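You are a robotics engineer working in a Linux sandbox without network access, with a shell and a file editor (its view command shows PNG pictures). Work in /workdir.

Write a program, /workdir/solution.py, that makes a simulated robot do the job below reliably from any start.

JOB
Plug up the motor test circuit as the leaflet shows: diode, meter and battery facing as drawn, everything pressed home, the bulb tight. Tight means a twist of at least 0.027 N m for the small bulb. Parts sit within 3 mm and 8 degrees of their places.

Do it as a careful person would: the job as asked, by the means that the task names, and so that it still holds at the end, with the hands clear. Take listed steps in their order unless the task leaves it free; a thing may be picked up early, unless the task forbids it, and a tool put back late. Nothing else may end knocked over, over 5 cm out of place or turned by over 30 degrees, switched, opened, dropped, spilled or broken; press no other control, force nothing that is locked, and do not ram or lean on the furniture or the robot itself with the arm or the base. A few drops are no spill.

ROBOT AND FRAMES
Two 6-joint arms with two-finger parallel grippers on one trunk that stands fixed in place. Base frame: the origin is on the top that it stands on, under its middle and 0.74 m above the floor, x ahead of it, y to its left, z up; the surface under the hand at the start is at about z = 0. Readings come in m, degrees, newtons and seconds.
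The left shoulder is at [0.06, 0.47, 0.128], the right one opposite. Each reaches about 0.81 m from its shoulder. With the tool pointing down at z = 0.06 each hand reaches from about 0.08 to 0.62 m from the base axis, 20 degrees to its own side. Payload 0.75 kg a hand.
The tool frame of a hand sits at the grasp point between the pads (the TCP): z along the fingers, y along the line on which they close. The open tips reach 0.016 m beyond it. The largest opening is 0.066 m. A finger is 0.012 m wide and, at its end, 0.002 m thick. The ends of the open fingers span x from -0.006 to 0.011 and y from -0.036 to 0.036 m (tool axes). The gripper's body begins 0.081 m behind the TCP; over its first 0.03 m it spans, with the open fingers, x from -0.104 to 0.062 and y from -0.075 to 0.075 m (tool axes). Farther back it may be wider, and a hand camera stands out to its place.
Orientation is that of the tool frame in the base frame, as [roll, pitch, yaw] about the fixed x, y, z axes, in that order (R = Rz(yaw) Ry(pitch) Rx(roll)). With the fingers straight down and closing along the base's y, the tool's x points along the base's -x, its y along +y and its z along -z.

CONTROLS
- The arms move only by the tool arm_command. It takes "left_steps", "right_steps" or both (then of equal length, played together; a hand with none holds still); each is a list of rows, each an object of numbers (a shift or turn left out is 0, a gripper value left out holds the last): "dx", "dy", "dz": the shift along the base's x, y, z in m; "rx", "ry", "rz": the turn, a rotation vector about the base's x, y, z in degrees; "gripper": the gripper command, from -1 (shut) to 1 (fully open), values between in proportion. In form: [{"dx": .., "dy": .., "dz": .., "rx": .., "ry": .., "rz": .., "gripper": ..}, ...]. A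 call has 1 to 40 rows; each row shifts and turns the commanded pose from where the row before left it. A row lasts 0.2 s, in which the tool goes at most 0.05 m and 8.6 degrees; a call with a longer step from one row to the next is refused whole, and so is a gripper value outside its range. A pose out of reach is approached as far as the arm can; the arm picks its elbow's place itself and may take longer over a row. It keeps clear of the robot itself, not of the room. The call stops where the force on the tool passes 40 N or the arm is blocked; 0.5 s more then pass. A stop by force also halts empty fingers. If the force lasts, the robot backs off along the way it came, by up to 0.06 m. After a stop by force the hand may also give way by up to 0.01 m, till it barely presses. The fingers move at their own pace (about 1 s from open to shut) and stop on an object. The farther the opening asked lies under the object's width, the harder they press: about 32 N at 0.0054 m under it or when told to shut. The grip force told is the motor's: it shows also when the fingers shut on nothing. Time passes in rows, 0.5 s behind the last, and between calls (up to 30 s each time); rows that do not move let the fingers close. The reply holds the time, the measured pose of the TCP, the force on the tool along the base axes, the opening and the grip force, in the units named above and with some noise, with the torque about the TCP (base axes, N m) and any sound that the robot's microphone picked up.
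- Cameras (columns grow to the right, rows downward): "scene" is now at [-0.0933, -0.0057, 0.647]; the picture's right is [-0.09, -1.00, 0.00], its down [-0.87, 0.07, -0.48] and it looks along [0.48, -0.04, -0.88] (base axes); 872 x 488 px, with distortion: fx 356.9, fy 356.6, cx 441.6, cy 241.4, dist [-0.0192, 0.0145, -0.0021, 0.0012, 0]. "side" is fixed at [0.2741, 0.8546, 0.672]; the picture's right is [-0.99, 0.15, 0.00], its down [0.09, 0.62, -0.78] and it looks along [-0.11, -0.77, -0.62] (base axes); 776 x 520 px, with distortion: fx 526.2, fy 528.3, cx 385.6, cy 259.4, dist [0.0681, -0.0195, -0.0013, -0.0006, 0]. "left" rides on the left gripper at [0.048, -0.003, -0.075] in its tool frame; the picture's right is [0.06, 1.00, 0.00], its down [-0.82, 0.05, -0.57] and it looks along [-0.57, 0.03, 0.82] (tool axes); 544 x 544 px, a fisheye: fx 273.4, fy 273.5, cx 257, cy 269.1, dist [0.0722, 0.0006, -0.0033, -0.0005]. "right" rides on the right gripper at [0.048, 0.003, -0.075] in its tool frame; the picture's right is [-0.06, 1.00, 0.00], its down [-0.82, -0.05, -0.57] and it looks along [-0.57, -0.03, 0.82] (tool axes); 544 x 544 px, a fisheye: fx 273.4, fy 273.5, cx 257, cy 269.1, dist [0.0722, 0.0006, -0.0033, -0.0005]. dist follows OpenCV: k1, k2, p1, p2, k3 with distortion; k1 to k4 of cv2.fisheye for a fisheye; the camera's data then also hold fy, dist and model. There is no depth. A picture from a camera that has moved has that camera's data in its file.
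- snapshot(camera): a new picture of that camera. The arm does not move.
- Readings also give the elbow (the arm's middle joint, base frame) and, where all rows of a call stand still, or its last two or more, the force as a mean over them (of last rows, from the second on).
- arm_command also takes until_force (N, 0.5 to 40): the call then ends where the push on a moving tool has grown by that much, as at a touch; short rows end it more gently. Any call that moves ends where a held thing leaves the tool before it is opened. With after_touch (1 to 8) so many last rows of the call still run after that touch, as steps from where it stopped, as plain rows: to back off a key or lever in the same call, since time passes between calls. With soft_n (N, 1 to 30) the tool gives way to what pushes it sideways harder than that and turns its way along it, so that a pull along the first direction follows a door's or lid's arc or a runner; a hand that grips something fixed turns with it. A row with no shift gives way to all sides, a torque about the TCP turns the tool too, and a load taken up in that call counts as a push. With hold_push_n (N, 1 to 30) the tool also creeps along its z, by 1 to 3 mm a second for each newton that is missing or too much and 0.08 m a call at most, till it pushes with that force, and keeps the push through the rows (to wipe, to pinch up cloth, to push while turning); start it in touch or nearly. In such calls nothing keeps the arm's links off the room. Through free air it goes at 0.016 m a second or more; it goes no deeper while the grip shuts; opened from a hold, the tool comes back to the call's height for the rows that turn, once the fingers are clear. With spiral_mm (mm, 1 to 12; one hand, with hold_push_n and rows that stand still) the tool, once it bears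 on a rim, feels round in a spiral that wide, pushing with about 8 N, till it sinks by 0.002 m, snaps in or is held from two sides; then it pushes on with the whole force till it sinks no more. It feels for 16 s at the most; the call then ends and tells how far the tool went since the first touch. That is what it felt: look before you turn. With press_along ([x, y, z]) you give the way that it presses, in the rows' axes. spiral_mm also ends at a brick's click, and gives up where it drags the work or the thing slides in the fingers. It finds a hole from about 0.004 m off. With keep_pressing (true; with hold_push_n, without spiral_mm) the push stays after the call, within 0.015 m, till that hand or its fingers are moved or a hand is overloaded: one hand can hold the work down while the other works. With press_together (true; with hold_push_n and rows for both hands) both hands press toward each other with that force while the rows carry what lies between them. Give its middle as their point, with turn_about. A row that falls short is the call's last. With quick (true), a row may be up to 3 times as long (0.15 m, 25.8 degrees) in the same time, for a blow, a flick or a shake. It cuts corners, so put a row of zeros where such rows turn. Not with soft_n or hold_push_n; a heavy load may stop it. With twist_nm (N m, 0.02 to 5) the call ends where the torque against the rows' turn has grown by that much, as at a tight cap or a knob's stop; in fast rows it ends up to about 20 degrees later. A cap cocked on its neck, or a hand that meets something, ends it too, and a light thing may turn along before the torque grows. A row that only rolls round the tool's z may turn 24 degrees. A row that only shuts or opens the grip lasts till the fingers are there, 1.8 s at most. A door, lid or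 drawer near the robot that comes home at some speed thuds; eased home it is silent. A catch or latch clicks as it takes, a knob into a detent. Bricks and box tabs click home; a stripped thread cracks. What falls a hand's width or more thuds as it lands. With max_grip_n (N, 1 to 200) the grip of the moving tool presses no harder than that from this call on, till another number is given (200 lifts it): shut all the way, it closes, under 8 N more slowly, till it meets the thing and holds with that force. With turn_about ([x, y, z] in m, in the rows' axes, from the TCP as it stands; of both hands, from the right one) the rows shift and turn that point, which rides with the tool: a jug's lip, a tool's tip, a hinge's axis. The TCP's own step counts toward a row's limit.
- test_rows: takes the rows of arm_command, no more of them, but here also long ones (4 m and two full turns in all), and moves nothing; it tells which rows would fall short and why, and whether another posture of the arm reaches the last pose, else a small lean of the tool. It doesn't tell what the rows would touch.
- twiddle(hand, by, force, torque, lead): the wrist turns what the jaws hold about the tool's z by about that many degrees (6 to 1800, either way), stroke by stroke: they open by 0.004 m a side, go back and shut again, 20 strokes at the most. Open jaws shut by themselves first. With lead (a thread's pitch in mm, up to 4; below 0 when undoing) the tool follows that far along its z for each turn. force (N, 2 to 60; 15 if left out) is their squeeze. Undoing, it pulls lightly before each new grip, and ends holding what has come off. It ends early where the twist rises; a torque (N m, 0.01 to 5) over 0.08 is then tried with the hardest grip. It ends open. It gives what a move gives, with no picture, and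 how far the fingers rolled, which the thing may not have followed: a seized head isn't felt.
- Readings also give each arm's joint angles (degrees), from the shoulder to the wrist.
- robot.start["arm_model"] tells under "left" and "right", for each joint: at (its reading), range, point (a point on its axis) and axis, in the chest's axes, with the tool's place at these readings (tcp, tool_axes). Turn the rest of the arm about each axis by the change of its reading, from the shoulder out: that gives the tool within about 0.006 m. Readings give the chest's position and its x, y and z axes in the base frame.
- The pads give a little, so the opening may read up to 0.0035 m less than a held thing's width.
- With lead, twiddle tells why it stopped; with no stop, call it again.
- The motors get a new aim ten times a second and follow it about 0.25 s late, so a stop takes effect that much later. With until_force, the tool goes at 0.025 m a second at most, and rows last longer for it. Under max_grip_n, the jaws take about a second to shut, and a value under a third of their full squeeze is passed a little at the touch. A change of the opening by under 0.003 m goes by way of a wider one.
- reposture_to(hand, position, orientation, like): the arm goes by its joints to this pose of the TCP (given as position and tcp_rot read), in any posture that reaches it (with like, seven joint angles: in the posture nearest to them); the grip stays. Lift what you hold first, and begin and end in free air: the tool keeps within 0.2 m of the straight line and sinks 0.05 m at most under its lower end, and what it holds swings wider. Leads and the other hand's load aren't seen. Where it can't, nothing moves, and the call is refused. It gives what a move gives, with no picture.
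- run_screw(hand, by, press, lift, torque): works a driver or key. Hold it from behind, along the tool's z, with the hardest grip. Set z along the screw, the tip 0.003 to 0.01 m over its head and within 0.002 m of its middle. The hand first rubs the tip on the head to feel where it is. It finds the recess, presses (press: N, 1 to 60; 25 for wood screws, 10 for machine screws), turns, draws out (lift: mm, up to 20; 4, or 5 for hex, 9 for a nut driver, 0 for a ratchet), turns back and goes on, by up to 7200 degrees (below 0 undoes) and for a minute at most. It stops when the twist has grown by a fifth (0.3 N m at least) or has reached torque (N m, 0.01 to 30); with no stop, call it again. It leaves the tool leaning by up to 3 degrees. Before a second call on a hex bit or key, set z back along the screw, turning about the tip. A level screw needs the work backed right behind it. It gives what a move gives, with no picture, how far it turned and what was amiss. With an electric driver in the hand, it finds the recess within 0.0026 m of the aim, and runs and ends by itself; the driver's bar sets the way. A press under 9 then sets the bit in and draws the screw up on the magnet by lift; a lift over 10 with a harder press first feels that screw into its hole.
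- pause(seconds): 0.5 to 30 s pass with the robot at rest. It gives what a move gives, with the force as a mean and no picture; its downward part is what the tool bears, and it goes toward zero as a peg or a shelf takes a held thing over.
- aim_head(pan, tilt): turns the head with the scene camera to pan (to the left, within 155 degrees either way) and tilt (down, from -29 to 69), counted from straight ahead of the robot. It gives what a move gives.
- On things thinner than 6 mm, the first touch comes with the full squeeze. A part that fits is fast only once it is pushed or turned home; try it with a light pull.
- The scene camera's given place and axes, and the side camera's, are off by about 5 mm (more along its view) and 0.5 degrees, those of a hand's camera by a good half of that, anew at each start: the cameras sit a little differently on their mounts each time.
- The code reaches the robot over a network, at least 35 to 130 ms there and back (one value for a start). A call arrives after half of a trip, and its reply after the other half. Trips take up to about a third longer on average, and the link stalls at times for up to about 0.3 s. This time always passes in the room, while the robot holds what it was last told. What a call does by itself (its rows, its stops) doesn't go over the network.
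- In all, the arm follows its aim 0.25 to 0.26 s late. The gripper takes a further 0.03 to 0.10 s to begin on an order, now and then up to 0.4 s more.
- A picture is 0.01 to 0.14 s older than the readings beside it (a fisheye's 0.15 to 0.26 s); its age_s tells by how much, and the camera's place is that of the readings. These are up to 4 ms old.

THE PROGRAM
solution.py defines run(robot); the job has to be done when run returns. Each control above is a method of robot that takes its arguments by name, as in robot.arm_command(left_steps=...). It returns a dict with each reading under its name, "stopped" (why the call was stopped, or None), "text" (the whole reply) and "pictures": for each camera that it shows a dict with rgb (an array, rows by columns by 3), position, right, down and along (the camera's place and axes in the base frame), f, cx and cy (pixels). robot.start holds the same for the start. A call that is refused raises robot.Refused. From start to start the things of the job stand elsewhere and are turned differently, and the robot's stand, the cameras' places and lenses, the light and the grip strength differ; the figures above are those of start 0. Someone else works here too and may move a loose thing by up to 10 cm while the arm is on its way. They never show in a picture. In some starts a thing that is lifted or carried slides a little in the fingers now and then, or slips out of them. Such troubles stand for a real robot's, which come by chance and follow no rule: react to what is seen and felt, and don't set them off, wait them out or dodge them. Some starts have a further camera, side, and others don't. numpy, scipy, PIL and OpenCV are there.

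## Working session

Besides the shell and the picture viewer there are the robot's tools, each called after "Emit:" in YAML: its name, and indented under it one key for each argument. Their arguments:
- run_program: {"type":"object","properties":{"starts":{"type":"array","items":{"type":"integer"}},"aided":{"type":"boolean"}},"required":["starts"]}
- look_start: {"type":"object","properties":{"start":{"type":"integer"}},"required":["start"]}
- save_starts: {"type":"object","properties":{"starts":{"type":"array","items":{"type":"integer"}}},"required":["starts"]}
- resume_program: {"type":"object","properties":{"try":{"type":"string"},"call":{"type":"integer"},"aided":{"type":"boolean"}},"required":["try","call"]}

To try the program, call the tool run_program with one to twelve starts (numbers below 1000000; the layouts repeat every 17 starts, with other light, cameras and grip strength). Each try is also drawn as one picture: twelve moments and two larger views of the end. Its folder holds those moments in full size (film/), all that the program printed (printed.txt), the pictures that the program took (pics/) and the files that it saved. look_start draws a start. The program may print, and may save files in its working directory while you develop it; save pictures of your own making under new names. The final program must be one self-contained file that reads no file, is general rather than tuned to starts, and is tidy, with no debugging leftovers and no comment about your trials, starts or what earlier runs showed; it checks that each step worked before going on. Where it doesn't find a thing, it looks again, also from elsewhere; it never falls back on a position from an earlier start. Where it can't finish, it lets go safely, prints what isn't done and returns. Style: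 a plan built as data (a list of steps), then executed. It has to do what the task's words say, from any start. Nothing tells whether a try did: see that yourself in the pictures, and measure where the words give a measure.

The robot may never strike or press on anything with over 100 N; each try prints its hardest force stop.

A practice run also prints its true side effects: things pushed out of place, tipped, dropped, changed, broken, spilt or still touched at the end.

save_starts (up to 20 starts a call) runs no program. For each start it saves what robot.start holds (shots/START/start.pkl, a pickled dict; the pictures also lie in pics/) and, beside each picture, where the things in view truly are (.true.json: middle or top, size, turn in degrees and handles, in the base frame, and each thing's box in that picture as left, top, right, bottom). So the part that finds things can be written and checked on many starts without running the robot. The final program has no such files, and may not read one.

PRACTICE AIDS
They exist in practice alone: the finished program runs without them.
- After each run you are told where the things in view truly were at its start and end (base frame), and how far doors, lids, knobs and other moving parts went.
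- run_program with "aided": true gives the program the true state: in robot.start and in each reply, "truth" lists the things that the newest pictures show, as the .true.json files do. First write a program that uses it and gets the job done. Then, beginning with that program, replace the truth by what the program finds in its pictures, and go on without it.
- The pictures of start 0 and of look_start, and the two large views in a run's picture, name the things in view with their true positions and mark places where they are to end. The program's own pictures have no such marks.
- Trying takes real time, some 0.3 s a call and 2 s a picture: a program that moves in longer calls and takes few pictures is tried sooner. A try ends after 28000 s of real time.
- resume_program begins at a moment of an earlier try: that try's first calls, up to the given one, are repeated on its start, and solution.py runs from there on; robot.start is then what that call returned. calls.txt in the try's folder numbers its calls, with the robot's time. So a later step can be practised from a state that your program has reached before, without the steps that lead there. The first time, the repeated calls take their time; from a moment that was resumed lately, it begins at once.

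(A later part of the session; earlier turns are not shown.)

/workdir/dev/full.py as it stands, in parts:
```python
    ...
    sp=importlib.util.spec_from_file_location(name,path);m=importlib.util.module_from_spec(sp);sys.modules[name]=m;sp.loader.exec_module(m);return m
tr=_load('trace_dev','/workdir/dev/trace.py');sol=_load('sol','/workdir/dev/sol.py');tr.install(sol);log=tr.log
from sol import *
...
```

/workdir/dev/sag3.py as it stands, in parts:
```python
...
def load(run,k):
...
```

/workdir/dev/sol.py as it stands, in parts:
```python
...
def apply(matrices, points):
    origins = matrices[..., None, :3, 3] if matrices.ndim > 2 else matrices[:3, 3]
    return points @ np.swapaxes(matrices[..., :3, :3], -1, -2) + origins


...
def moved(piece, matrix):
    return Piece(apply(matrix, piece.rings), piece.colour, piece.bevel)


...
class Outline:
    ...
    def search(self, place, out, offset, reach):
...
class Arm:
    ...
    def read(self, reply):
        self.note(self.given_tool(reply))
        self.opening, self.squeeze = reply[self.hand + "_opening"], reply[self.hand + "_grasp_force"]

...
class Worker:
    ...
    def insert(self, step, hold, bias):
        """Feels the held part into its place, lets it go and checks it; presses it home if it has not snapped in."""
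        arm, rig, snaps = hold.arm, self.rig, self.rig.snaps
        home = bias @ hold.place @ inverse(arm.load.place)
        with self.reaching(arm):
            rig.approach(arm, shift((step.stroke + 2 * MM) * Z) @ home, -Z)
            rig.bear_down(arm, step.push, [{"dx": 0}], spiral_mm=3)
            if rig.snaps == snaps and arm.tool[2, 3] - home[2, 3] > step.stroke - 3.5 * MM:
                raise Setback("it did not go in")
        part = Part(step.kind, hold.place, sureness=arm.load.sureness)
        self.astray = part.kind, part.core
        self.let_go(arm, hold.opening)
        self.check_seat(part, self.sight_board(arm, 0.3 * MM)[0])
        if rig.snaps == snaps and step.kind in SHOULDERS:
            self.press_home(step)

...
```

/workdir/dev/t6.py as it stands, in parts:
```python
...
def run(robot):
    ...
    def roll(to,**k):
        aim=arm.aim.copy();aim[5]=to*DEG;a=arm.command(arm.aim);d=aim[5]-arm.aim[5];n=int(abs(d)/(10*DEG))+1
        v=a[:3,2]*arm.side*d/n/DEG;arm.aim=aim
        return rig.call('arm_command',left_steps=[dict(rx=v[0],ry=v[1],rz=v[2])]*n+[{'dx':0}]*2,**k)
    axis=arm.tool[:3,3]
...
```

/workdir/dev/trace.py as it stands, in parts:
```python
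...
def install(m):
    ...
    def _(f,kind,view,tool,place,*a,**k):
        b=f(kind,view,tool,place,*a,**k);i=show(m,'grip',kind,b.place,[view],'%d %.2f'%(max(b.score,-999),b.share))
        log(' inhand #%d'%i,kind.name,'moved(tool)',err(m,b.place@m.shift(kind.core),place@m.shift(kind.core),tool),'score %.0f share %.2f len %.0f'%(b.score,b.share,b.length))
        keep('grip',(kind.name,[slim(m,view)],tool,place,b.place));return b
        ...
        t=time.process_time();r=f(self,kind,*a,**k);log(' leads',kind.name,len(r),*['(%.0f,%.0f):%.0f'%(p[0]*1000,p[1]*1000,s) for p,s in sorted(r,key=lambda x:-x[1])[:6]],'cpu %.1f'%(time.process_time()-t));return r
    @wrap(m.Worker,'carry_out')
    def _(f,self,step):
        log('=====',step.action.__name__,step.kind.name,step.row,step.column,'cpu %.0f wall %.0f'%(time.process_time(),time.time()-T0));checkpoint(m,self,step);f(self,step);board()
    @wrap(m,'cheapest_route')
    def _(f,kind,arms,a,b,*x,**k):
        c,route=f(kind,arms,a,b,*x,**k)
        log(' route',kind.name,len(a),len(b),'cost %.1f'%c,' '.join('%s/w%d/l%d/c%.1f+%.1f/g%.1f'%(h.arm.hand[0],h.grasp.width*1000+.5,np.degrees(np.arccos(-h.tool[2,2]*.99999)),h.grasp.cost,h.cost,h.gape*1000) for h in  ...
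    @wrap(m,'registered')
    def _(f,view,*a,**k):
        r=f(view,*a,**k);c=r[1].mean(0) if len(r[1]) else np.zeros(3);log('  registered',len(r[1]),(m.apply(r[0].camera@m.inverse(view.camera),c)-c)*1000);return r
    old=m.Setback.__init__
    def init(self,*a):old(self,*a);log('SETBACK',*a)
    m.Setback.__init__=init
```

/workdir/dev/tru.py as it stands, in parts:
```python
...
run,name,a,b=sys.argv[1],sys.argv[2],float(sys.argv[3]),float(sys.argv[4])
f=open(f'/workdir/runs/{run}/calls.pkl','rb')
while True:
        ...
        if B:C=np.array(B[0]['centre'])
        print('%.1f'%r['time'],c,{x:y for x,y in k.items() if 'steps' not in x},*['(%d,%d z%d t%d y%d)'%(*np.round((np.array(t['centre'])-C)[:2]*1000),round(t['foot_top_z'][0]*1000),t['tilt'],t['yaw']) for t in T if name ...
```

```bash
cd /workdir; cat > dev/ins.py <<'E'
import sys,pickle,numpy as np,re
# ins.py RUN... : truth of the held part just before and after each spiral
for run in sys.argv[1:]:
    f=open(f'/workdir/runs/{run}/calls.pkl','rb');C=[]
    while True:
        try:C.append(pickle.load(f))
        except EOFError:break
    tr=open(f'/workdir/runs/{run}/trace.txt').read().split('\n');print('---',run)
    steps=[(float(l.split()[1]),l.split()) for l in tr if '=====' in l];B=None
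    for i,(c,k,r) in enumerate(C):
        b=[t for t in r.get('truth') or [] if 'board' in t['name']]
        if b:B=np.array(b[0]['centre'])
        if 'spiral_mm' in k:
            w=[s for t,s in steps if t<r['time']-.1][-1];j=w.index('cpu');name=w[j-3];row,col=int(w[j-2]),int(w[j-1])
            S=B[:2]+np.array([56-56*row,108-72*col])/1000;out=[]
            for rr in(C[i-1][2],r):
                P=[t for t in rr.get('truth') or [] if name in t['name'] and ('holder' in t['name'])==(name=='holder') and ('knob' in t['name'])==(name=='knob')]
                if P:
                    t=min(P,key=lambda t:np.linalg.norm(t['centre'][:2]-S));out.append('(%2d,%2d z%3d t%2d y%3d)'%(*np.round((t['centre'][:2]-S)*1000),round(t['foot_top_z'][0]*1000),t['tilt'],(t['yaw']+180)%180-90))
            L=[l for l in tr if l and abs(float(l.split()[1])-r['time'])<40 and float(l.split()[1])<r['time']]
            reg=[l for l in L if 'registered' in l];ih=[l for l in L if 'inhand' in l]
            print('%4d %-9s'%(r['time'],name),*out,'%4.1fs'%(r['time']-C[i-1][2]['time']),r.get('heard','-'),'reg',reg[-1].split('registered')[1].strip() if reg else '',re.sub(r'\s+',' ',ih[-1].split('moved(tool)')[1].split('len')[0]) if ih else '')
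E
python3 dev/ins.py 020_start{2,3,4}; python3 dev/ins.py 020_start1 | head -6
```

```text
--- 020_start2
 360 link      (-1, 2 z 37 t 0 y  1) (-1,-1 z 22 t 0 y  0)  8.9s snap reg 3 [ 1.9 -1.1  0.4]  [-0.3 -0. 0.4] [-0.1 1.9 -0. ] score 159 share 1.00 
 420 link      (-2,-1 z 36 t 1 y  0) ( 0, 0 z 22 t 0 y  0)  4.7s snap reg 6 [ 2.7 -0.4 -0.6]  [ 0.2 0.2 -0.5] [-0.4 -0.6 0.2] score 167 share 1.00 
 480 link      ( 0, 0 z 35 t 2 y  0) ( 0,-1 z 22 t 1 y  0)  3.4s snap reg 10 [ 2.5  1.3 -0. ]  [0.1 0.1 0.1] [-0.3 1.8 -0.2] score 139 share 0.97 
 551 link      ( 3, 2 z 38 t 2 y  0) ( 7,11 z 35 t 2 y  1) 18.3s - reg 7 [-0.8 -0.   0.1]  [ 0.2 0. -0.2] [-0.2 -2.5 -0.3] score 163 share 0.98 
 561 link      ( 1, 1 z 36 t 2 y  0) ( 0, 1 z 22 t 2 y  0)  4.5s snap reg 2 [-0.6 -0.   0.1]  [-0. -0. -0.] [-0.3 0.5 -0.1] score 161 share 0.98 
 611 diode     ( 2,-2 z 37 t 3 y -1) ( 0, 0 z 22 t 2 y  0) 18.7s snap reg 0 [0. 0. 0.]  [-0.1 0. 0.1] [-0.2 0. -0.1] score 399 share 0.98 
 671 resistor  ( 0,-2 z 37 t 2 y  0) ( 0,-1 z 22 t 0 y  0)  9.6s snap reg 4 [ 2.   1.4 -0.1]  [-0.2 -0.1 -0. ] [ 0.2 -0.2 -0.1] score 216 share 0.94 
 703 meter     ( 0, 0 z 37 t 1 y  0) ( 0,-1 z 22 t 1 y  0)  6.3s snap reg 4 [ 0.7 -0.1  0.1]  [-0.1 -0.1 0.1] [ 0. 0.8 -0.1] score 521 share 0.99 
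 823 holder    (-1, 2 z 37 t 1 y  1) ( 0, 0 z 22 t 0 y  0)  9.0s snap reg 4 [ 0.9 -0.5 -0.2]  [-1.1 0.1 3.3] [-0.9 3.1 0.4] score 106 share 0.73 
 868 bulb      ( 3,-1 z 65 t 2 y 75) ( 1,-2 z 57 t 3 y 76) 12.7s - reg 4 [-1.5  1.3 -0.1]  [ 1. 0.1 -2.1] [-0.5 -0.4 0. ] score 75 share 0.93 
1053 control   ( 2, 0 z 36 t 1 y  0) ( 0, 0 z 22 t 0 y  0)  7.3s snap reg 1 [-0.5 -0.1  0.1]  [ 0.2 0.1 -0.3] [-0.4 0. -0. ] score 312 share 0.96 
1089 fuse      ( 3, 0 z 39 t 2 y  0) ( 0, 1 z 22 t 2 y  0) 10.2s snap reg 0 [-0. -0.  0.]  [ 0.2 -0. 1.9] [-0.5 0.9 -0.2] score 372 share 0.99 
1129 knob      ( 2, 1 z 71 t 2 y 60) ( 0, 0 z 57 t 0 y 62)  3.4s snap reg 3 [-1.  -0.2 -0.7]  [-0.1 -0. -0.1] [0.4 0.9 0.2] score 136 share 0.98 
1188 motor     ( 0, 0 z 39 t 1 y  0) ( 0, 0 z 22 t 0 y  0)  5.9s snap reg 4 [1.6 1.6 0.1]  [-0. 0.4 -0.6] [-0.6 -0.8 -0.8] score 210 share 0.97 
1227 propeller ( 4, 2 z102 t 2 y-68) ( 3,10 z 57 t57 y 81)  7.8s - reg 2 [ 0.1 -0.7 -0.8]  [ 0.1 -0. 0.1] [-0.3 1.5 -0.1] score 142 share 0.93 
--- 020_start3
 326 link      ( 2, 1 z 36 t 1 y  0) ( 0, 0 z 22 t 1 y  0)  7.1s snap reg 5 [0.5 0.1 1.2]  [-0.1 0. 0.2] [ 0. -0.1 0.1] score 128 share 0.94 
 395 link      ( 3,-3 z 36 t 3 y  0) (-1, 0 z 22 t 1 y  0)  8.8s snap reg 5 [-1.1  2.4  1. ]  [ 0.6 -0.3 -0.7] [ 1.3 -3.2 -0.4] score 185 share 0.99 
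 450 link      ( 1,-2 z 37 t 1 y  0) ( 1,-2 z 22 t 4 y  0)  5.0s - reg 10 [ 0.5  2.  -0.1]  [ 0. -0. -0.2] [0. 0.2 0.1] score 93 share 0.92 
 558 link      ( 0, 1 z 37 t 2 y  0) ( 0, 0 z 22 t 1 y  0)  3.5s snap reg 6 [-0.1  0.5  0.6]  [ 0.4 0. -0.7] [-0.2 -2.5 -0.1] score 159 share 0.95 
 663 diode     ( 2,-2 z 38 t 3 y  0) ( 0, 0 z 22 t 1 y  1)  5.9s snap reg 5 [ 0.3  2.1 -0.4]  [ 0.4 -0.1 -0.6] [ 0.2 0.5 -0.2] score 302 share 0.99 
 729 resistor  ( 2,-2 z 37 t 1 y  0) ( 0, 0 z 22 t 1 y  1)  9.6s snap reg 4 [0.1 1.8 1.3]  [-0.3 0. 0.2] [-0. -0.6 -0.1] score 221 share 0.96 
 764 meter     ( 1, 0 z 37 t 1 y  0) (-2, 1 z 22 t 4 y  0)  9.5s - reg 4 [0.6 0.2 0.6]  [ 0.1 -0. 0.1] [-0.5 0.1 -0.4] score 402 share 0.99 
 838 holder    (-3,-1 z 37 t 2 y  0) ( 0,-1 z 22 t 4 y  0) 12.8s - reg 2 [ 2.5  1.  -0.5]  [-0.2 0.4 0.5] [-1.7 -0.3 -0.8] score 40 share 0.67 
 896 bulb      ( 2, 0 z 62 t 0 y 69) ( 3,-1 z 57 t 3 y 68) 11.2s - reg 2 [-1.5  0.8 -0.1]  [-0.1 -0. -0.1] [ 0.2 0.2 -0. ] score 83 share 0.99 
1065 control   (-2, 3 z 38 t 1 y  0) ( 0,-1 z 22 t 2 y  0) 11.4s snap reg 2 [ 0.2 -0.2  0.1]  [ 0.2 0. -0.1] [-0.3 -1.7 0. ] score 326 share 0.97 
1142 fuse      ( 8, 2 z 53 t18 y  0) ( 5, 5 z 33 t20 y  2) 18.4s - reg 2 [0.2 0.1 0.3]  [-0.3 0.1 0.4] [0.2 0.4 0. ] score 259 share 0.90 
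1199 fuse      ( 3, 0 z 36 t 1 y  0) ( 0, 0 z 22 t 3 y  0)  8.9s snap reg 6 [-1.1  0.4  1.2]  [ 0.2 -0. -0.9] [0.4 0.9 0.1] score 266 share 0.95 
--- 020_start4
 320 link      (-1, 1 z 37 t 1 y  0) ( 0, 0 z 22 t 1 y  0)  4.2s snap reg 5 [ 0.9 -0.9  0.1]  [0.1 0.1 0. ] [ 0. -0.6 -0.1] score 169 share 1.00 
 382 link      (-1, 3 z 37 t 3 y  0) ( 0, 0 z 22 t 0 y  0)  8.7s snap reg 8 [ 1.6 -1.2 -0.4]  [-1. 0. 0.5] [ 0.1 -4.3 0. ] score 158 share 0.97 
 422 link      ( 1, 3 z 39 t 3 y  0) ( 0, 0 z 22 t 2 y  0)  7.7s snap reg 12 [-0.  -1.3 -0.1]  [-0.8 -0.1 1.4] [ 0.1 1.5 -0. ] score 265 share 1.00 
 457 link      ( 1, 2 z 37 t 1 y  0) ( 0, 0 z 22 t 1 y  0)  7.7s snap reg 11 [-0.4 -0.3  0.3]  [-0.5 -0.1 1. ] [-0.3 -1.3 -0.1] score 234 share 0.95 
 522 diode     (-1, 1 z 35 t 8 y  0) ( 1,-1 z 22 t 7 y -1) 10.0s - reg 6 [1.7 1.4 0.6]  [-0.2 -0. 0.2] [0.2 0. 0.2] score 300 share 0.99 
 596 resistor  ( 0,-2 z 37 t 2 y  0) ( 0, 0 z 22 t 0 y  0)  5.7s snap reg 4 [1.  1.2 0.1]  [-0.3 0.1 -0.1] [-0.5 -0.5 0. ] score 232 share 0.96 
 629 meter     ( 3,-2 z 37 t 1 y  0) ( 0, 0 z 22 t 1 y  0)  6.7s snap reg 5 [-0.9  1.6 -0.1]  [-0.2 0. -0.1] [-0.2 0.1 -0. ] score 546 share 0.99 
 685 holder    ( 0, 2 z 36 t 0 y  1) ( 0, 1 z 22 t 0 y  0)  5.9s snap reg 4 [ 1.4 -0.9  0.5]  [ 0.1 0.2 -0.5] [-1.4 1.4 -0.2] score 113 share 0.76 
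 730 bulb      ( 2, 0 z 63 t 0 y-20) ( 0, 0 z 57 t 0 y-17) 14.9s - reg 3 [-0.3 -0.1  0.9]  [-0.4 0.2 1.2] [-0.6 1.1 0. ] score 70 share 1.00 
 884 control   ( 1, 2 z 36 t 1 y  0) ( 1, 1 z 22 t 0 y  0)  3.1s snap reg 2 [-0.5 -0.2  0.6]  [ 0.1 0.1 -0.2] [-0.1 0.1 0.1] score 333 share 0.95 
 926 fuse      ( 3,-1 z 37 t 2 y  0) ( 0, 0 z 22 t 0 y  0)  9.0s snap reg 2 [-1.   0.4  0. ]  [-0.1 0.1 0.1] [-0.2 0.5 -0.2] score 297 share 0.98 
 964 knob      (-1,-2 z 73 t 2 y-14) ( 2,-14 z 54 t47 y -9)  7.7s - reg 5 [ 2.7  2.  -0.2]  [-0. -0. -0.] [0.1 0.2 0. ] score 67 share 0.94 
1012 knob      ( 1, 0 z 69 t 1 y 69) ( 0, 1 z 57 t 1 y 69)  3.6s snap reg 2 [-1.2 -0.3  0.3]  [ 0. 0. -0.1] [-0.1 0.1 0. ] score 133 share 0.99 
1047 motor     ( 0, 0 z 38 t 1 y  0) ( 0, 0 z 22 t 2 y  0)  6.1s snap reg 0 [-0. -0.  0.]  [ 0.3 0.1 -0.2] [-0.3 -0.1 -0. ] score 384 share 0.88 
1075 propeller ( 6, 0 z101 t 1 y-69) ( 6, 1 z 94 t 1 y-69)  2.2s snap reg 2 [-0.3 -0.3 -0.5]  [-0.7 -0. 0.5] [ 2.4 -1. 6.8] score 198 share 0.93 
1136 battery   ( 1,-1 z 36 t 3 y  0) ( 0, 0 z 22 t 1 y  0)  9.7s snap reg 3 [0.2 0.6 0.5]  [ 0. -0.2 -0.1] [-0.2 1.1 0.8] score 279 share 0.82 
--- 020_start1
 285 link      (-1, 2 z 36 t 0 y  0) ( 0, 0 z 22 t 1 y  0)  5.9s snap reg 6 [ 0.5 -0.6  0.3]  [ 1. -0.2 -2. ] [ 0.3 0.7 -0.2] score 137 share 0.96 
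 336 link      ( 0,-1 z 36 t 0 y  0) ( 0, 0 z 22 t 1 y  0)  4.0s snap reg 9 [-0.3  0.7  0.3]  [ 1.2 -0. -1.8] [ 0.2 -2.1 -0.2] score 306 share 0.99 
 364 link      (-1,-2 z 36 t 1 y  1) ( 0, 0 z 22 t 0 y  0)  4.3s snap reg 7 [0.  1.8 1.2]  [-0.1 0.1 -0.1] [-0.2 -0.5 -0.1] score 189 share 0.99 
 460 link      ( 3, 1 z 38 t 7 y  0) ( 3, 1 z 35 t 8 y -1) 17.6s - reg 4 [-0.9 -2.1  0.6]  [-2.9 0.1 2.7] [-0.1 -6.2 0. ] score 220 share 1.00 
 486 link      ( 2, 3 z 42 t 7 y  0) ( 3,-1 z 34 t 9 y  1) 18.7s - reg 4 [-1.  -2.4 -0.1]  [-0.2 0.1 0.3] [ 0. 0.1 -0.2] score 214 share 0.97 
```

```bash
cd /workdir; cat dev/src/55_calib*; cat dev/dbg.py; python3 - <<'E'
import pickle
f=open('/workdir/runs/020_start4/calls.pkl','rb')
while True:
    try:c,k,r=pickle.load(f)
    except EOFError:break
    if 1070<r['time']<1074: L=r
for t in L['truth']:
    if 'prop' in t['name'] or 'board' in t['name'] or 'motor p' in t['name']:print(t)
E
```

```text
# ---------------------------------------------------------------- calibration

RINGS = (SOCKETS.reshape(-1, 1, 3) + [9.5 * MM * Y, -9.5 * MM * Y]).reshape(-1, 3)
LANDMARKS = np.vstack([RINGS, (BLOCKS[:, None] + [9.5 * MM * Y, -9.5 * MM * Y]).reshape(-1, 3)])
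# How far a camera may truly be from where the calibrated arm puts it.
WOBBLE = np.r_[[0.5 * MM] * 3, [0.12 * DEG] * 3]


def level_grid(centre, half_length, half_width, pitch):
    """Points on a level rectangle: x along the rows and y along the columns."""
    xs, ys = (np.arange(-round(half / pitch), round(half / pitch) + 1) * pitch for half in (half_length, half_width))
    return lattice(xs, ys, [0]).reshape(len(xs), len(ys), 3) + centre


def drawing(points):
    """The print of the board and the holes of the blocks at these points, black being 1."""
    x, y = np.abs(points[..., 0]) / MM, np.abs(points[..., 1]) / MM
    row, socket = np.minimum(x, np.abs(x - 56)), np.abs(np.abs(y - 72) - 36)
    gaps = [np.hypot(row, socket - 9.5) - 4.1, np.maximum.reduce([row - 0.7, 9.5 - socket, y - 142]),
            np.maximum(np.abs(y - 142) - 0.7, x - 56),
            np.hypot(np.abs(np.abs(points[..., 0] / MM - 20) - 35) - 35, np.abs(np.abs(y - 275) - 45) - 9.5) - 2.2]
    return np.float32(np.clip(0.5 - np.min(gaps, 0), 0, 1))


def ink(view, points):
    """How much darker than its surroundings the picture is at each point of a level grid."""
    grey = np.float32(view.colours(points)[..., :2].mean(-1))
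    size = 2 * round(6 * MM / np.linalg.norm(points[1, 0] - points[0, 0])) + 1
    paper = cv2.morphologyEx(cv2.GaussianBlur(grey, (0, 0), 1), cv2.MORPH_CLOSE,
                             cv2.getStructuringElement(cv2.MORPH_ELLIPSE, (size, size)))
    return np.float32(np.clip((1 - grey / np.maximum(paper, 0.01)) / 0.3, 0, 1) * (paper > 0.45 * np.percentile(paper, 90)))


def best_match(image, pattern, method):
    """The shift of the pattern from the image's middle in rows and columns, and how well it matches there."""
    scores = cv2.matchTemplate(image, pattern, method)
    i, j = np.unravel_index(scores.argmax(), scores.shape)
    if not (0 < i < scores.shape[0] - 1 and 0 < j < scores.shape[1] - 1):
        return np.zeros(2), 0.0
    fine = [(a - c) / min(2 * (a - 2 * b + c), -1e-9) for a, b, c in (scores[i - 1:i + 2, j], scores[i, j - 1:j + 2])]
    return np.add([i, j], fine) - np.array(scores.shape) // 2, scores[i, j]


def find_board(view):
    """The bench frame, from a view with its camera in the robot's frame: a white oblong on a dark mat."""
    inside = np.abs(level_grid(0 * Z, 0.106, 0.166, 2 * MM)[..., :2]) < [0.09, 0.15]
    found = []
    for yaw in np.arange(-24, 25, 2) * DEG:
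        frame = shift([0.33, 0, 0]) @ about(Z, yaw)
        points = apply(frame, level_grid(BOARD_TOP * Z, 0.34, 0.46, 2 * MM).reshape(-1, 3)).reshape(341, -1, 3)
        move, score = best_match(np.float32(view.colours(points).min(-1)), np.float32(inside.all(-1)), cv2.TM_CCOEFF_NORMED)
        found.append((score, frame @ shift([*move * 2 * MM, 0])))
    score, frame = max(found, key=lambda item: item[0])
    return frame if score > 0.55 else None


def board_white(view):
    points = level_grid(BOARD_TOP * Z, 0.08, 0.14, 0.01).reshape(-1, 3)
    return sample(view.rgb, view.pixels(points[view.shows(points)]))


def spot_landmarks(view, reach):
    """The landmarks that the view shows within the reach of where they should be, and their pixels."""
    pitch, found = 0.5 * MM, []
    for point in LANDMARKS[np.linalg.norm(LANDMARKS - view.eye, axis=1) < 0.3]:
        half = 7 * MM if point[2] == RINGS[0, 2] else 5 * MM
        if view.shows(level_grid(point, half, half, half).reshape(-1, 3)).all():
            move, score = best_match(ink(view, level_grid(point, half + reach, half + reach, pitch)),
                                     drawing(level_grid(point, half, half, pitch)), cv2.TM_CCOEFF_NORMED)
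            if score > 0.8:
                found.append(np.r_[point, view.pixels(point + [*move * pitch, 0])])
    found = np.reshape(found, (-1, 5))
    return found[:, :3], found[:, 3:]


def placed(view, camera):
    other = copy.copy(view)
    other.camera = camera
    other.blockers = [solid.at(camera @ inverse(view.camera)) for solid in view.blockers]
    return other


def registered(view, reaches, doubt):
    """The view with its camera put where the landmarks show it to be, and those landmarks."""
    better = view
    for reach in reaches:
        points, pixels = spot_landmarks(better, reach)

        def misses(vector):
            return np.r_[(view.pixels(points, view.camera @ nudge(vector)) - pixels).ravel() / 0.3, vector / doubt]
        better = placed(view, view.camera @ nudge(least_squares(misses, np.zeros(6), loss="soft_l1", x_scale=doubt).x))
    good = np.linalg.norm(better.pixels(points) - pixels, axis=1) < 1.0
    return better, points[good], pixels[good]


def roughly_registered(view):
    """The view with its camera shifted so that the print of the whole board falls into place."""
    seen, meant = ink(view, level_grid(BOARD_TOP * Z, 0.14, 0.2, MM)), drawing(level_grid(BOARD_TOP * Z, 0.09, 0.15, MM))
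    move, _ = best_match(cv2.GaussianBlur(seen, (0, 0), 2.5), cv2.GaussianBlur(meant, (0, 0), 2.5), cv2.TM_CCORR)
    return placed(view, shift([*-move * MM, 0]) @ view.camera)


def spot_fingertips(arm, views):
    """The outer corners of the open fingertips in the tool's frame, and their pixels."""
    view = placed(views[0], arm.eye)
    view.rgb = np.max([v.rgb for v in views], 0)
    points, pixels = [], []
    for side in (-1, 1):
        corner = TIP + TIP_WIDTH / 2 * X + side * arm.opening / 2 * Y
        grid = level_grid(corner, 9 * MM, 9 * MM, 0.2 * MM)[:, ::side]
        light = view.colours(grid).mean(-1) ** 2.2
        i, j = np.indices((41, 41)) - 20
        wedge = np.float32(np.clip(np.maximum(-j, i + 0.2 * j) / 2 + 0.5, 0, 1))
        move, score = best_match(np.float32(np.minimum(light, 0.5)), wedge, cv2.TM_CCOEFF_NORMED)
        if score > 0.8:
            points.append(corner)
            pixels.append(view.pixels(corner + 0.2 * MM * np.array([move[0], side * move[1], 0])))
    return np.reshape(points, (-1, 3)), np.reshape(pixels, (-1, 2))


class Calibration:
    """Fits an arm's stand, the offsets of its joints and the mount of its camera to what that sees."""
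    DOUBT = np.r_[0.012, 0.012, 0.0015, [0.005] * 3, 0.04, 0.015, 0.015, [0.04] * 3, [3 * MM] * 3, [0.005] * 3]

    def __init__(self, arm, stand):
        self.arm, self.stand = arm, stand
        self.values, self.sightings = np.zeros(len(self.DOUBT)), []
        self.adopt(self.values)

    def adopt(self, values):
        arm = self.arm
        arm.base = self.stand @ shift(arm.shoulder) @ nudge(values[:6]) @ shift(-arm.shoulder)
        arm.offsets, arm.eye = values[6:12], arm.mount @ nudge(values[12:])

    def add(self, q, view, points, pixels):
        """Takes in landmarks seen at these joint angles, or, with none, points of the hand itself."""
        if len(points):
            slopes = np.array([(view.pixels(points, view.camera @ nudge(step)) - view.pixels(points)).ravel()
                               for step in np.diag(WOBBLE * (q is not None))])
            weights = inverse(np.linalg.cholesky(slopes.T @ slopes + 0.4 ** 2 * np.eye(pixels.size)))
            self.sightings.append((q, view, points, pixels, weights))
            self.values = least_squares(self.misses, self.values, x_scale=self.DOUBT, method="lm", ftol=1e-3).x
            self.adopt(self.values)

    def misses(self, values):
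        self.adopt(values)
        misses = [values / self.DOUBT]
        for q, view, points, pixels, weights in self.sightings:
            camera = self.arm.eye if q is None else self.arm.tool_at(q) @ self.arm.eye
            misses.append(weights @ (view.pixels(points, camera) - pixels).ravel())
        return np.concatenate(misses)


from ds import *
class R:pass
def setup(k):
    st=pickle.load(open(f'/workdir/shots/{k}/start.pkl','rb'));O=pickle.load(open(f'/workdir/data/s{k}.pkl','rb'))[0]['O']
    r=R();r.start=st;rig=Rig(r);stand=shift([-O[0,3],-O[1,3],0])
    for a in rig.arms:a.base=stand;a.q=a.aim=a.joints_for(parking(a))
    return rig,Space(rig,stand)
if __name__=='__main__':
  for k in(0,1):
    rig,sp=setup(k)
    for arm in rig.arms:
      for (i,j) in((0,0),(0,3),(1,1),(2,0),(2,3)):
        for yaw in(0,90):
            T=shift(SOCKETS[i,j]+.06*Z)@about(Z,arm.side*yaw*DEG)@DOWN
            if not np.isfinite(arm.strain(T)):continue
            q=arm.joints_for(T);busy=joined([hand_solid(.03).at(shift(-d*Z)@T) for d in(0,.02,.04)]+[LIMB.at(arm.base@arm.links(q)[1])]);t=time.process_time()
            w=rig.other(arm);W=sp.watchpoint(w,SOCKETS[i,j]+.015*Z,busy)
            print(k,arm.hand,i,j,yaw,None if W is None else((W@w.eye)[:3,3]-SOCKETS[i,j],W[:3,2],W[:3,0]),'%.2f'%(time.process_time()-t))
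{'name': 'motor plug', 'centre': [0.346, -0.014, 0.062], 'size': [0.038, 0.034, 0.08], 'yaw': 90.0, 'tilt': 1, 'foot_top_z': [0.022, 0.103]}
{'name': 'test propeller', 'centre': [0.352, -0.014, 0.107], 'size': [0.058, 0.062, 0.01], 'yaw': -159.0, 'tilt': 1, 'foot_top_z': [0.101, 0.113]}
{'name': 'motor test board', 'centre': [0.29, -0.05, 0.024], 'size': [0.3, 0.18, 0.024], 'yaw': -90.0, 'tilt': 0, 'foot_top_z': [0.012, 0.036]}
```

```bash
cd /workdir; cat > dev/dec.py <<'E'
import sys,pickle,numpy as np,re,glob
sys.path.insert(0,'/workdir/dev');import sol;from sol import *
np.set_printoptions(suppress=True,linewidth=200,precision=1,sign=' ',floatmode='fixed')
K={k.name:k for k in KINDS};E=[]
for run in sys.argv[1:]:
    f=open(f'/workdir/runs/{run}/calls.pkl','rb');C=[]
    while True:
        try:C.append(pickle.load(f))
        except EOFError:break
    tr=[l for l in open(f'/workdir/runs/{run}/trace.txt').read().split('\n') if l and l.split()[0].isdigit()];print('---',run)
    steps=[(float(l.split()[1]),l.split()) for l in tr if '=====' in l]
    Bs=np.array([t['centre'] for c,k,r in C for t in r.get('truth') or [] if 'board' in t['name']]);B=Bs.mean(0)
    for i,(c,k,r) in enumerate(C):
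        if 'spiral_mm' in k:
            w=[s for t,s in steps if t<r['time']-.1][-1];j=w.index('cpu');name=w[j-3];row,col=int(w[j-2]),int(w[j-1])
            if name=='propeller':continue
            S=SOCKETS[row,col]
            ih=[l for l in tr if 'inhand' in l and float(l.split()[1])<r['time']-.1][-1];t0=float(ih.split()[1]);n=int(re.search(r'#(\d+)',ih)[1])
            kn,V,tool,place,est=pickle.load(open(f'/workdir/runs/{run}/d/{n:03d}_grip.pkl','rb'));kind=K[kn]
            def tru(rr):
                P=[t for t in rr.get('truth') or [] if name in t['name'] and ('holder' in t['name'])==(name=='holder') and ('knob' in t['name'])==(name=='knob')]
                if not P:return np.full(3,np.nan),-1
                t=min(P,key=lambda t:np.linalg.norm(t['centre'][:2]-B[:2]-S[:2]));return np.array(t['centre'])-[B[0],B[1],0],t['tilt']
            hov=[x for x in C if x[2]['time']<=t0+.06][-1][2];mid=(kind.body.corners.max(0)+kind.body.corners.min(0))/2
            a,ta=tru(hov);b,tb=tru(C[i-1][2]);e=(a-apply(est,mid))*1000;e0=(a-apply(place,mid))*1000;e2=(b-S)[:2]*1000
            lt=[l for l in tr if 'glide' in l and abs(float(l.split()[1])-C[i-1][2]['time'])<.06][-1];ge=np.array(re.search(r'err \[([^\]]*)\]',lt)[1].split(),float)
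            hand='left' if 'left_steps' in k else 'right';loc=inverse(tool)[:3,:3]
            print('%4d %-8s %s'%(r['time'],name,hand[0]),'hover true-est',e,'tool',loc@e,'prior',loc@e0,'tilt t%d e%.0f p%.0f'%(ta,np.degrees(np.arccos(est[2,2])),np.degrees(np.arccos(place[2,2]))),'| final',e2,'glide',ge[:2],'rest',e2-e[:2]-ge[:2],'t%d'%tb);E.append(np.r_[e[:2],ge[:2],e2-e[:2]-ge[:2],e2,loc@e])
E=np.array(E);E=E[np.nanmax(np.abs(E),1)<6];print('rms',np.sqrt(np.nanmean(E**2,0)),'mean',np.nanmean(E,0))
E
python3 dev/dec.py 020_start{2,3,4} | cut -c1-200
```

```text
--- 020_start2
 360 link     r hover true-est [-0.4  0.3 -0.2] tool [ 0.3 -0.4  0.2] prior [ 0.2 -0.4  0.7] tilt t2 e2 p0 | final [-1.3  2.5] glide [ 0.1  0.7] rest [-1.0  1.5] t0
 420 link     r hover true-est [ 0.7  0.4 -0.3] tool [ 0.3  0.7  0.4] prior [ 0.4  0.9 -0.1] tilt t2 e1 p0 | final [-2.3  0.5] glide [-1.5 -1.1] rest [-1.5  1.2] t1
 480 link     l hover true-est [-0.4  1.6 -0.1] tool [-1.4  0.4 -0.7] prior [-1.2  0.5 -0.5] tilt t1 e3 p1 | final [-0.3  0.5] glide [ 0.2  0.6] rest [-0.1 -1.7] t2
 551 link     r hover true-est [ 0.0  0.5 -0.4] tool [-0.5 -0.0  0.4] prior [-0.6  0.0  0.2] tilt t1 e3 p0 | final [ 2.7  2.5] glide [ 1.0  1.8] rest [ 1.7  0.2] t2
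 561 link     r hover true-est [-0.3  0.6 -0.7] tool [-0.6  0.3  0.7] prior [-0.5  0.3  0.7] tilt t1 e2 p2 | final [ 0.7  1.5] glide [-0.3 -0.1] rest [ 1.3  1.1] t2
 611 diode    r hover true-est [ 0.7 -1.3  0.4] tool [ 0.7  1.3 -0.5] prior [ 0.6  1.3 -0.4] tilt t3 e0 p0 | final [ 1.7 -1.5] glide [ 0.8 -2.0] rest [ 0.1  1.8] t3
 671 resistor l hover true-est [ 0.7  1.3  0.4] tool [-1.1 -0.7 -0.6] prior [-1.4 -0.8 -0.7] tilt t2 e1 p0 | final [-0.3 -1.5] glide [-0.2 -0.4] rest [-0.9 -2.3] t2
 703 meter    l hover true-est [ 0.5  0.6 -0.1] tool [-0.5  0.6  0.1] prior [-0.6  0.5  0.2] tilt t1 e1 p0 | final [ 0.7  0.5] glide [-0.0 -0.7] rest [ 0.2  0.6] t1
 823 holder   r hover true-est [ 0.4  0.2 -0.2] tool [ 0.2  0.4  0.2] prior [-0.9  0.6  3.5] tilt t3 e3 p0 | final [-0.3  2.5] glide [ 0.2  0.3] rest [-0.9  2.0] t1
 868 bulb     l hover true-est [ 0.1  0.5  0.7] tool [ 0.5 -0.2 -0.7] prior [ 1.5 -0.0 -2.8] tilt t2 e1 p0 | final [ 3.7 -0.5] glide [ 0.2 -0.0] rest [ 3.4 -1.0] t2
1053 control  l hover true-est [-0.0 -0.1  1.3] tool [-0.7 -0.0 -1.0] prior [-0.5  0.1 -1.3] tilt t1 e0 p0 | final [ 2.7 -0.5] glide [-0.3 -0.4] rest [ 3.0  0.1] t1
1089 fuse     l hover true-est [-0.0  2.9  1.1] tool [-0.0 -2.9 -1.2] prior [ 0.2 -2.8  0.7] tilt t2 e1 p0 | final [ 2.7  0.5] glide [-0.2  0.1] rest [ 2.9 -2.4] t2
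1129 knob     r hover true-est [-0.3  0.0  0.6] tool [ 0.1  0.3 -0.6] prior [ 0.0  0.3 -0.7] tilt t2 e1 p1 | final [ 1.7  1.5] glide [-0.1  0.1] rest [ 2.1  1.4] t2
1188 motor    l hover true-est [ 0.6  1.2  1.7] tool [-0.8 -0.6 -2.0] prior [-0.5 -0.5 -2.5] tilt t2 e1 p0 | final [ 0.7 -0.5] glide [-0.1  0.6] rest [ 0.2 -2.3] t1
--- 020_start3
 326 link     l hover true-est [ 0.0 -0.7 -1.2] tool [ 0.4  0.0  1.3] prior [ 0.2  0.1  1.6] tilt t1 e0 p0 | final [ 2.5  0.3] glide [ 0.4 -0.0] rest [ 2.1  0.9] t1
 395 link     l hover true-est [ 0.8 -0.2 -1.6] tool [ 0.2 -0.8  1.6] prior [ 0.5 -1.2  0.9] tilt t1 e3 p0 | final [ 3.5 -2.7] glide [ 1.0 -0.2] rest [ 1.7 -2.4] t3
 450 link     l hover true-est [ 0.2  0.2 -1.3] tool [-0.8 -0.2  1.0] prior [-0.8 -0.2  0.9] tilt t1 e0 p0 | final [ 1.5 -1.7] glide [-0.8  0.4] rest [ 2.1 -2.4] t1
 558 link     r hover true-est [ 0.9 -0.3 -1.4] tool [ 0.3 -0.9  1.4] prior [ 0.4 -0.9  0.7] tilt t1 e3 p1 | final [ 0.5  1.3] glide [-0.2  0.3] rest [-0.2  1.3] t2
 663 diode    l hover true-est [ 1.5 -0.0  1.0] tool [ 0.2 -1.5 -1.0] prior [ 0.7 -1.6 -1.7] tilt t2 e1 p0 | final [ 2.5 -1.7] glide [-0.7  0.3] rest [ 1.7 -2.0] t3
 729 resistor l hover true-est [ 1.2  0.0 -0.0] tool [-0.0 -1.2  0.0] prior [-0.4 -1.1  0.2] tilt t2 e1 p0 | final [ 2.5 -1.7] glide [ 0.1 -0.0] rest [ 1.3 -1.8] t1
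 764 meter    l hover true-est [ 1.1  0.7 -0.3] tool [-1.2  0.7  0.1] prior [-1.1  0.7  0.1] tilt t1 e1 p0 | final [ 1.5  0.3] glide [ 0.8  0.1] rest [-0.4 -0.5] t1
 838 holder   r hover true-est [-0.7 -1.0 -0.2] tool [-1.0 -0.7 -0.1] prior [-1.2 -0.3  0.4] tilt t1 e2 p0 | final [-2.5 -0.7] glide [-0.2 -0.7] rest [-1.5  0.9] t2
 896 bulb     l hover true-est [-0.5 -0.8 -2.1] tool [-1.3  0.5  1.8] prior [-1.4  0.5  1.7] tilt t1 e0 p0 | final [ 2.5 -0.7] glide [ 0.1 -0.4] rest [ 2.9  0.5] t0
1065 control  r hover true-est [ 0.7 -0.6  0.2] tool [ 0.7  0.6 -0.2] prior [ 0.9  0.6 -0.3] tilt t1 e2 p0 | final [-0.5  2.3] glide [-0.3  0.4] rest [-0.9  2.5] t1
1142 fuse     r hover true-est [10.4 -1.1 18.1] tool [ 15.6   1.0 -13.9] prior [ 15.4   1.1 -13.5] tilt t19 e1 p0 | final [ 9.5  2.3] glide [-0.3  0.9] rest [-0.6  2.4] t18
1199 fuse     l hover true-est [ 3.1  0.3 -1.3] tool [-1.3  0.2  3.1] prior [-1.0  0.2  2.1] tilt t1 e1 p1 | final [ 3.5  0.3] glide [ 0.1  0.2] rest [ 0.3 -0.2] t1
--- 020_start4
 320 link     r hover true-est [ 0.8 -0.2 -1.1] tool [-0.1  0.8  1.1] prior [-0.1  0.9  1.1] tilt t1 e1 p0 | final [ 0.2  1.2] glide [-0.3  0.2] rest [-0.2  1.2] t1
 382 link     r hover true-est [ 1.4  1.5  0.6] tool [ 1.5  1.4 -0.3] prior [ 0.1  1.4  0.1] tilt t1 e4 p0 | final [ 0.2  3.2] glide [-0.9  0.1] rest [-0.3  1.6] t3
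 422 link     r hover true-est [ 1.6  0.4  1.4] tool [ 1.5 -0.4 -1.5] prior [ 0.9 -0.5 -0.1] tilt t2 e2 p0 | final [ 2.2  2.2] glide [-0.5  0.2] rest [ 1.2  1.6] t3
 457 link     r hover true-est [ 1.4  0.2 -0.2] tool [ 0.8 -0.2  1.2] prior [ 0.2 -0.2  2.0] tilt t1 e1 p0 | final [ 2.2  2.2] glide [ 0.2  0.7] rest [ 0.6  1.3] t1
 522 diode    l hover true-est [ 0.9  2.3 -1.3] tool [-2.6 -0.9  0.3] prior [-2.8 -1.0  0.5] tilt t8 e1 p0 | final [ 0.2  0.2] glide [-0.2  0.4] rest [-0.5 -2.5] t8
 596 resistor l hover true-est [ 1.8 -0.5  0.7] tool [ 0.6 -1.8 -0.5] prior [ 0.2 -1.7 -0.6] tilt t2 e0 p0 | final [ 1.2 -1.8] glide [ 0.2 -0.4] rest [-0.8 -0.9] t2
 629 meter    l hover true-est [ 1.9  0.9 -0.3] tool [ 1.9 -0.9  0.3] prior [ 1.8 -0.8  0.2] tilt t1 e0 p0 | final [ 4.2 -1.8] glide [ 0.8  0.2] rest [ 1.5 -2.9] t1
 685 holder   r hover true-est [ 1.0  0.5 -1.1] tool [ 0.5  1.0  1.1] prior [ 0.6  1.2  0.6] tilt t1 e2 p0 | final [ 1.2  2.2] glide [ 0.0  0.4] rest [ 0.3  1.3] t0
 730 bulb     l hover true-est [ 1.2 -0.7 -1.5] tool [-1.2  0.7  1.5] prior [-1.6  0.9  2.6] tilt t1 e2 p0 | final [ 3.2  0.2] glide [ 0.8 -0.2] rest [ 1.3  1.1] t0
 884 control  r hover true-est [ 0.7 -0.2 -1.3] tool [ 1.2  0.2  0.7] prior [ 1.3  0.3  0.5] tilt t1 e0 p0 | final [ 2.2  1.2] glide [ 0.8 -0.0] rest [ 0.7  1.4] t1
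 926 fuse     l hover true-est [ 1.1 -0.7  0.2] tool [-0.7  1.1 -0.2] prior [-0.7  1.2 -0.1] tilt t2 e1 p0 | final [ 4.2 -0.8] glide [ 0.7  0.6] rest [ 2.4 -0.7] t2
 964 knob     l hover true-est [ 0.5 -0.6  0.9] tool [ 1.0 -0.5 -0.4] prior [ 1.0 -0.5 -0.5] tilt t1 e0 p1 | final [ 0.2 -1.8] glide [-0.7  0.3] rest [ 0.4 -1.5] t2
1012 knob     r hover true-est [ 1.4 -0.9 -0.4] tool [ 1.3  1.0  0.7] prior [ 1.3  1.0  0.6] tilt t1 e0 p0 | final [ 2.2  0.2] glide [-0.3 -0.4] rest [ 1.1  1.5] t1
1047 motor    r hover true-est [ 1.2 -0.0  1.2] tool [-1.2 -0.0 -1.2] prior [-0.9  0.0 -1.4] tilt t2 e1 p0 | final [ 1.2  0.2] glide [ 0.1 -0.3] rest [-0.1  0.5] t1
1136 battery  l hover true-est [ 2.0 -0.2 -0.4] tool [ 0.3 -2.0  0.4] prior [ 0.4 -2.2  0.3] tilt t3 e1 p0 | final [ 2.2 -0.8] glide [ 0.3  0.7] rest [-0.1 -1.3] t3
rms [ 1.1  0.9  0.5  0.6  1.5  1.6  2.2  1.5  1.0  0.9  1.0] mean [ 0.7  0.2  0.0  0.1  0.7 -0.0  1.4  0.2 -0.1 -0.1  0.2]
```

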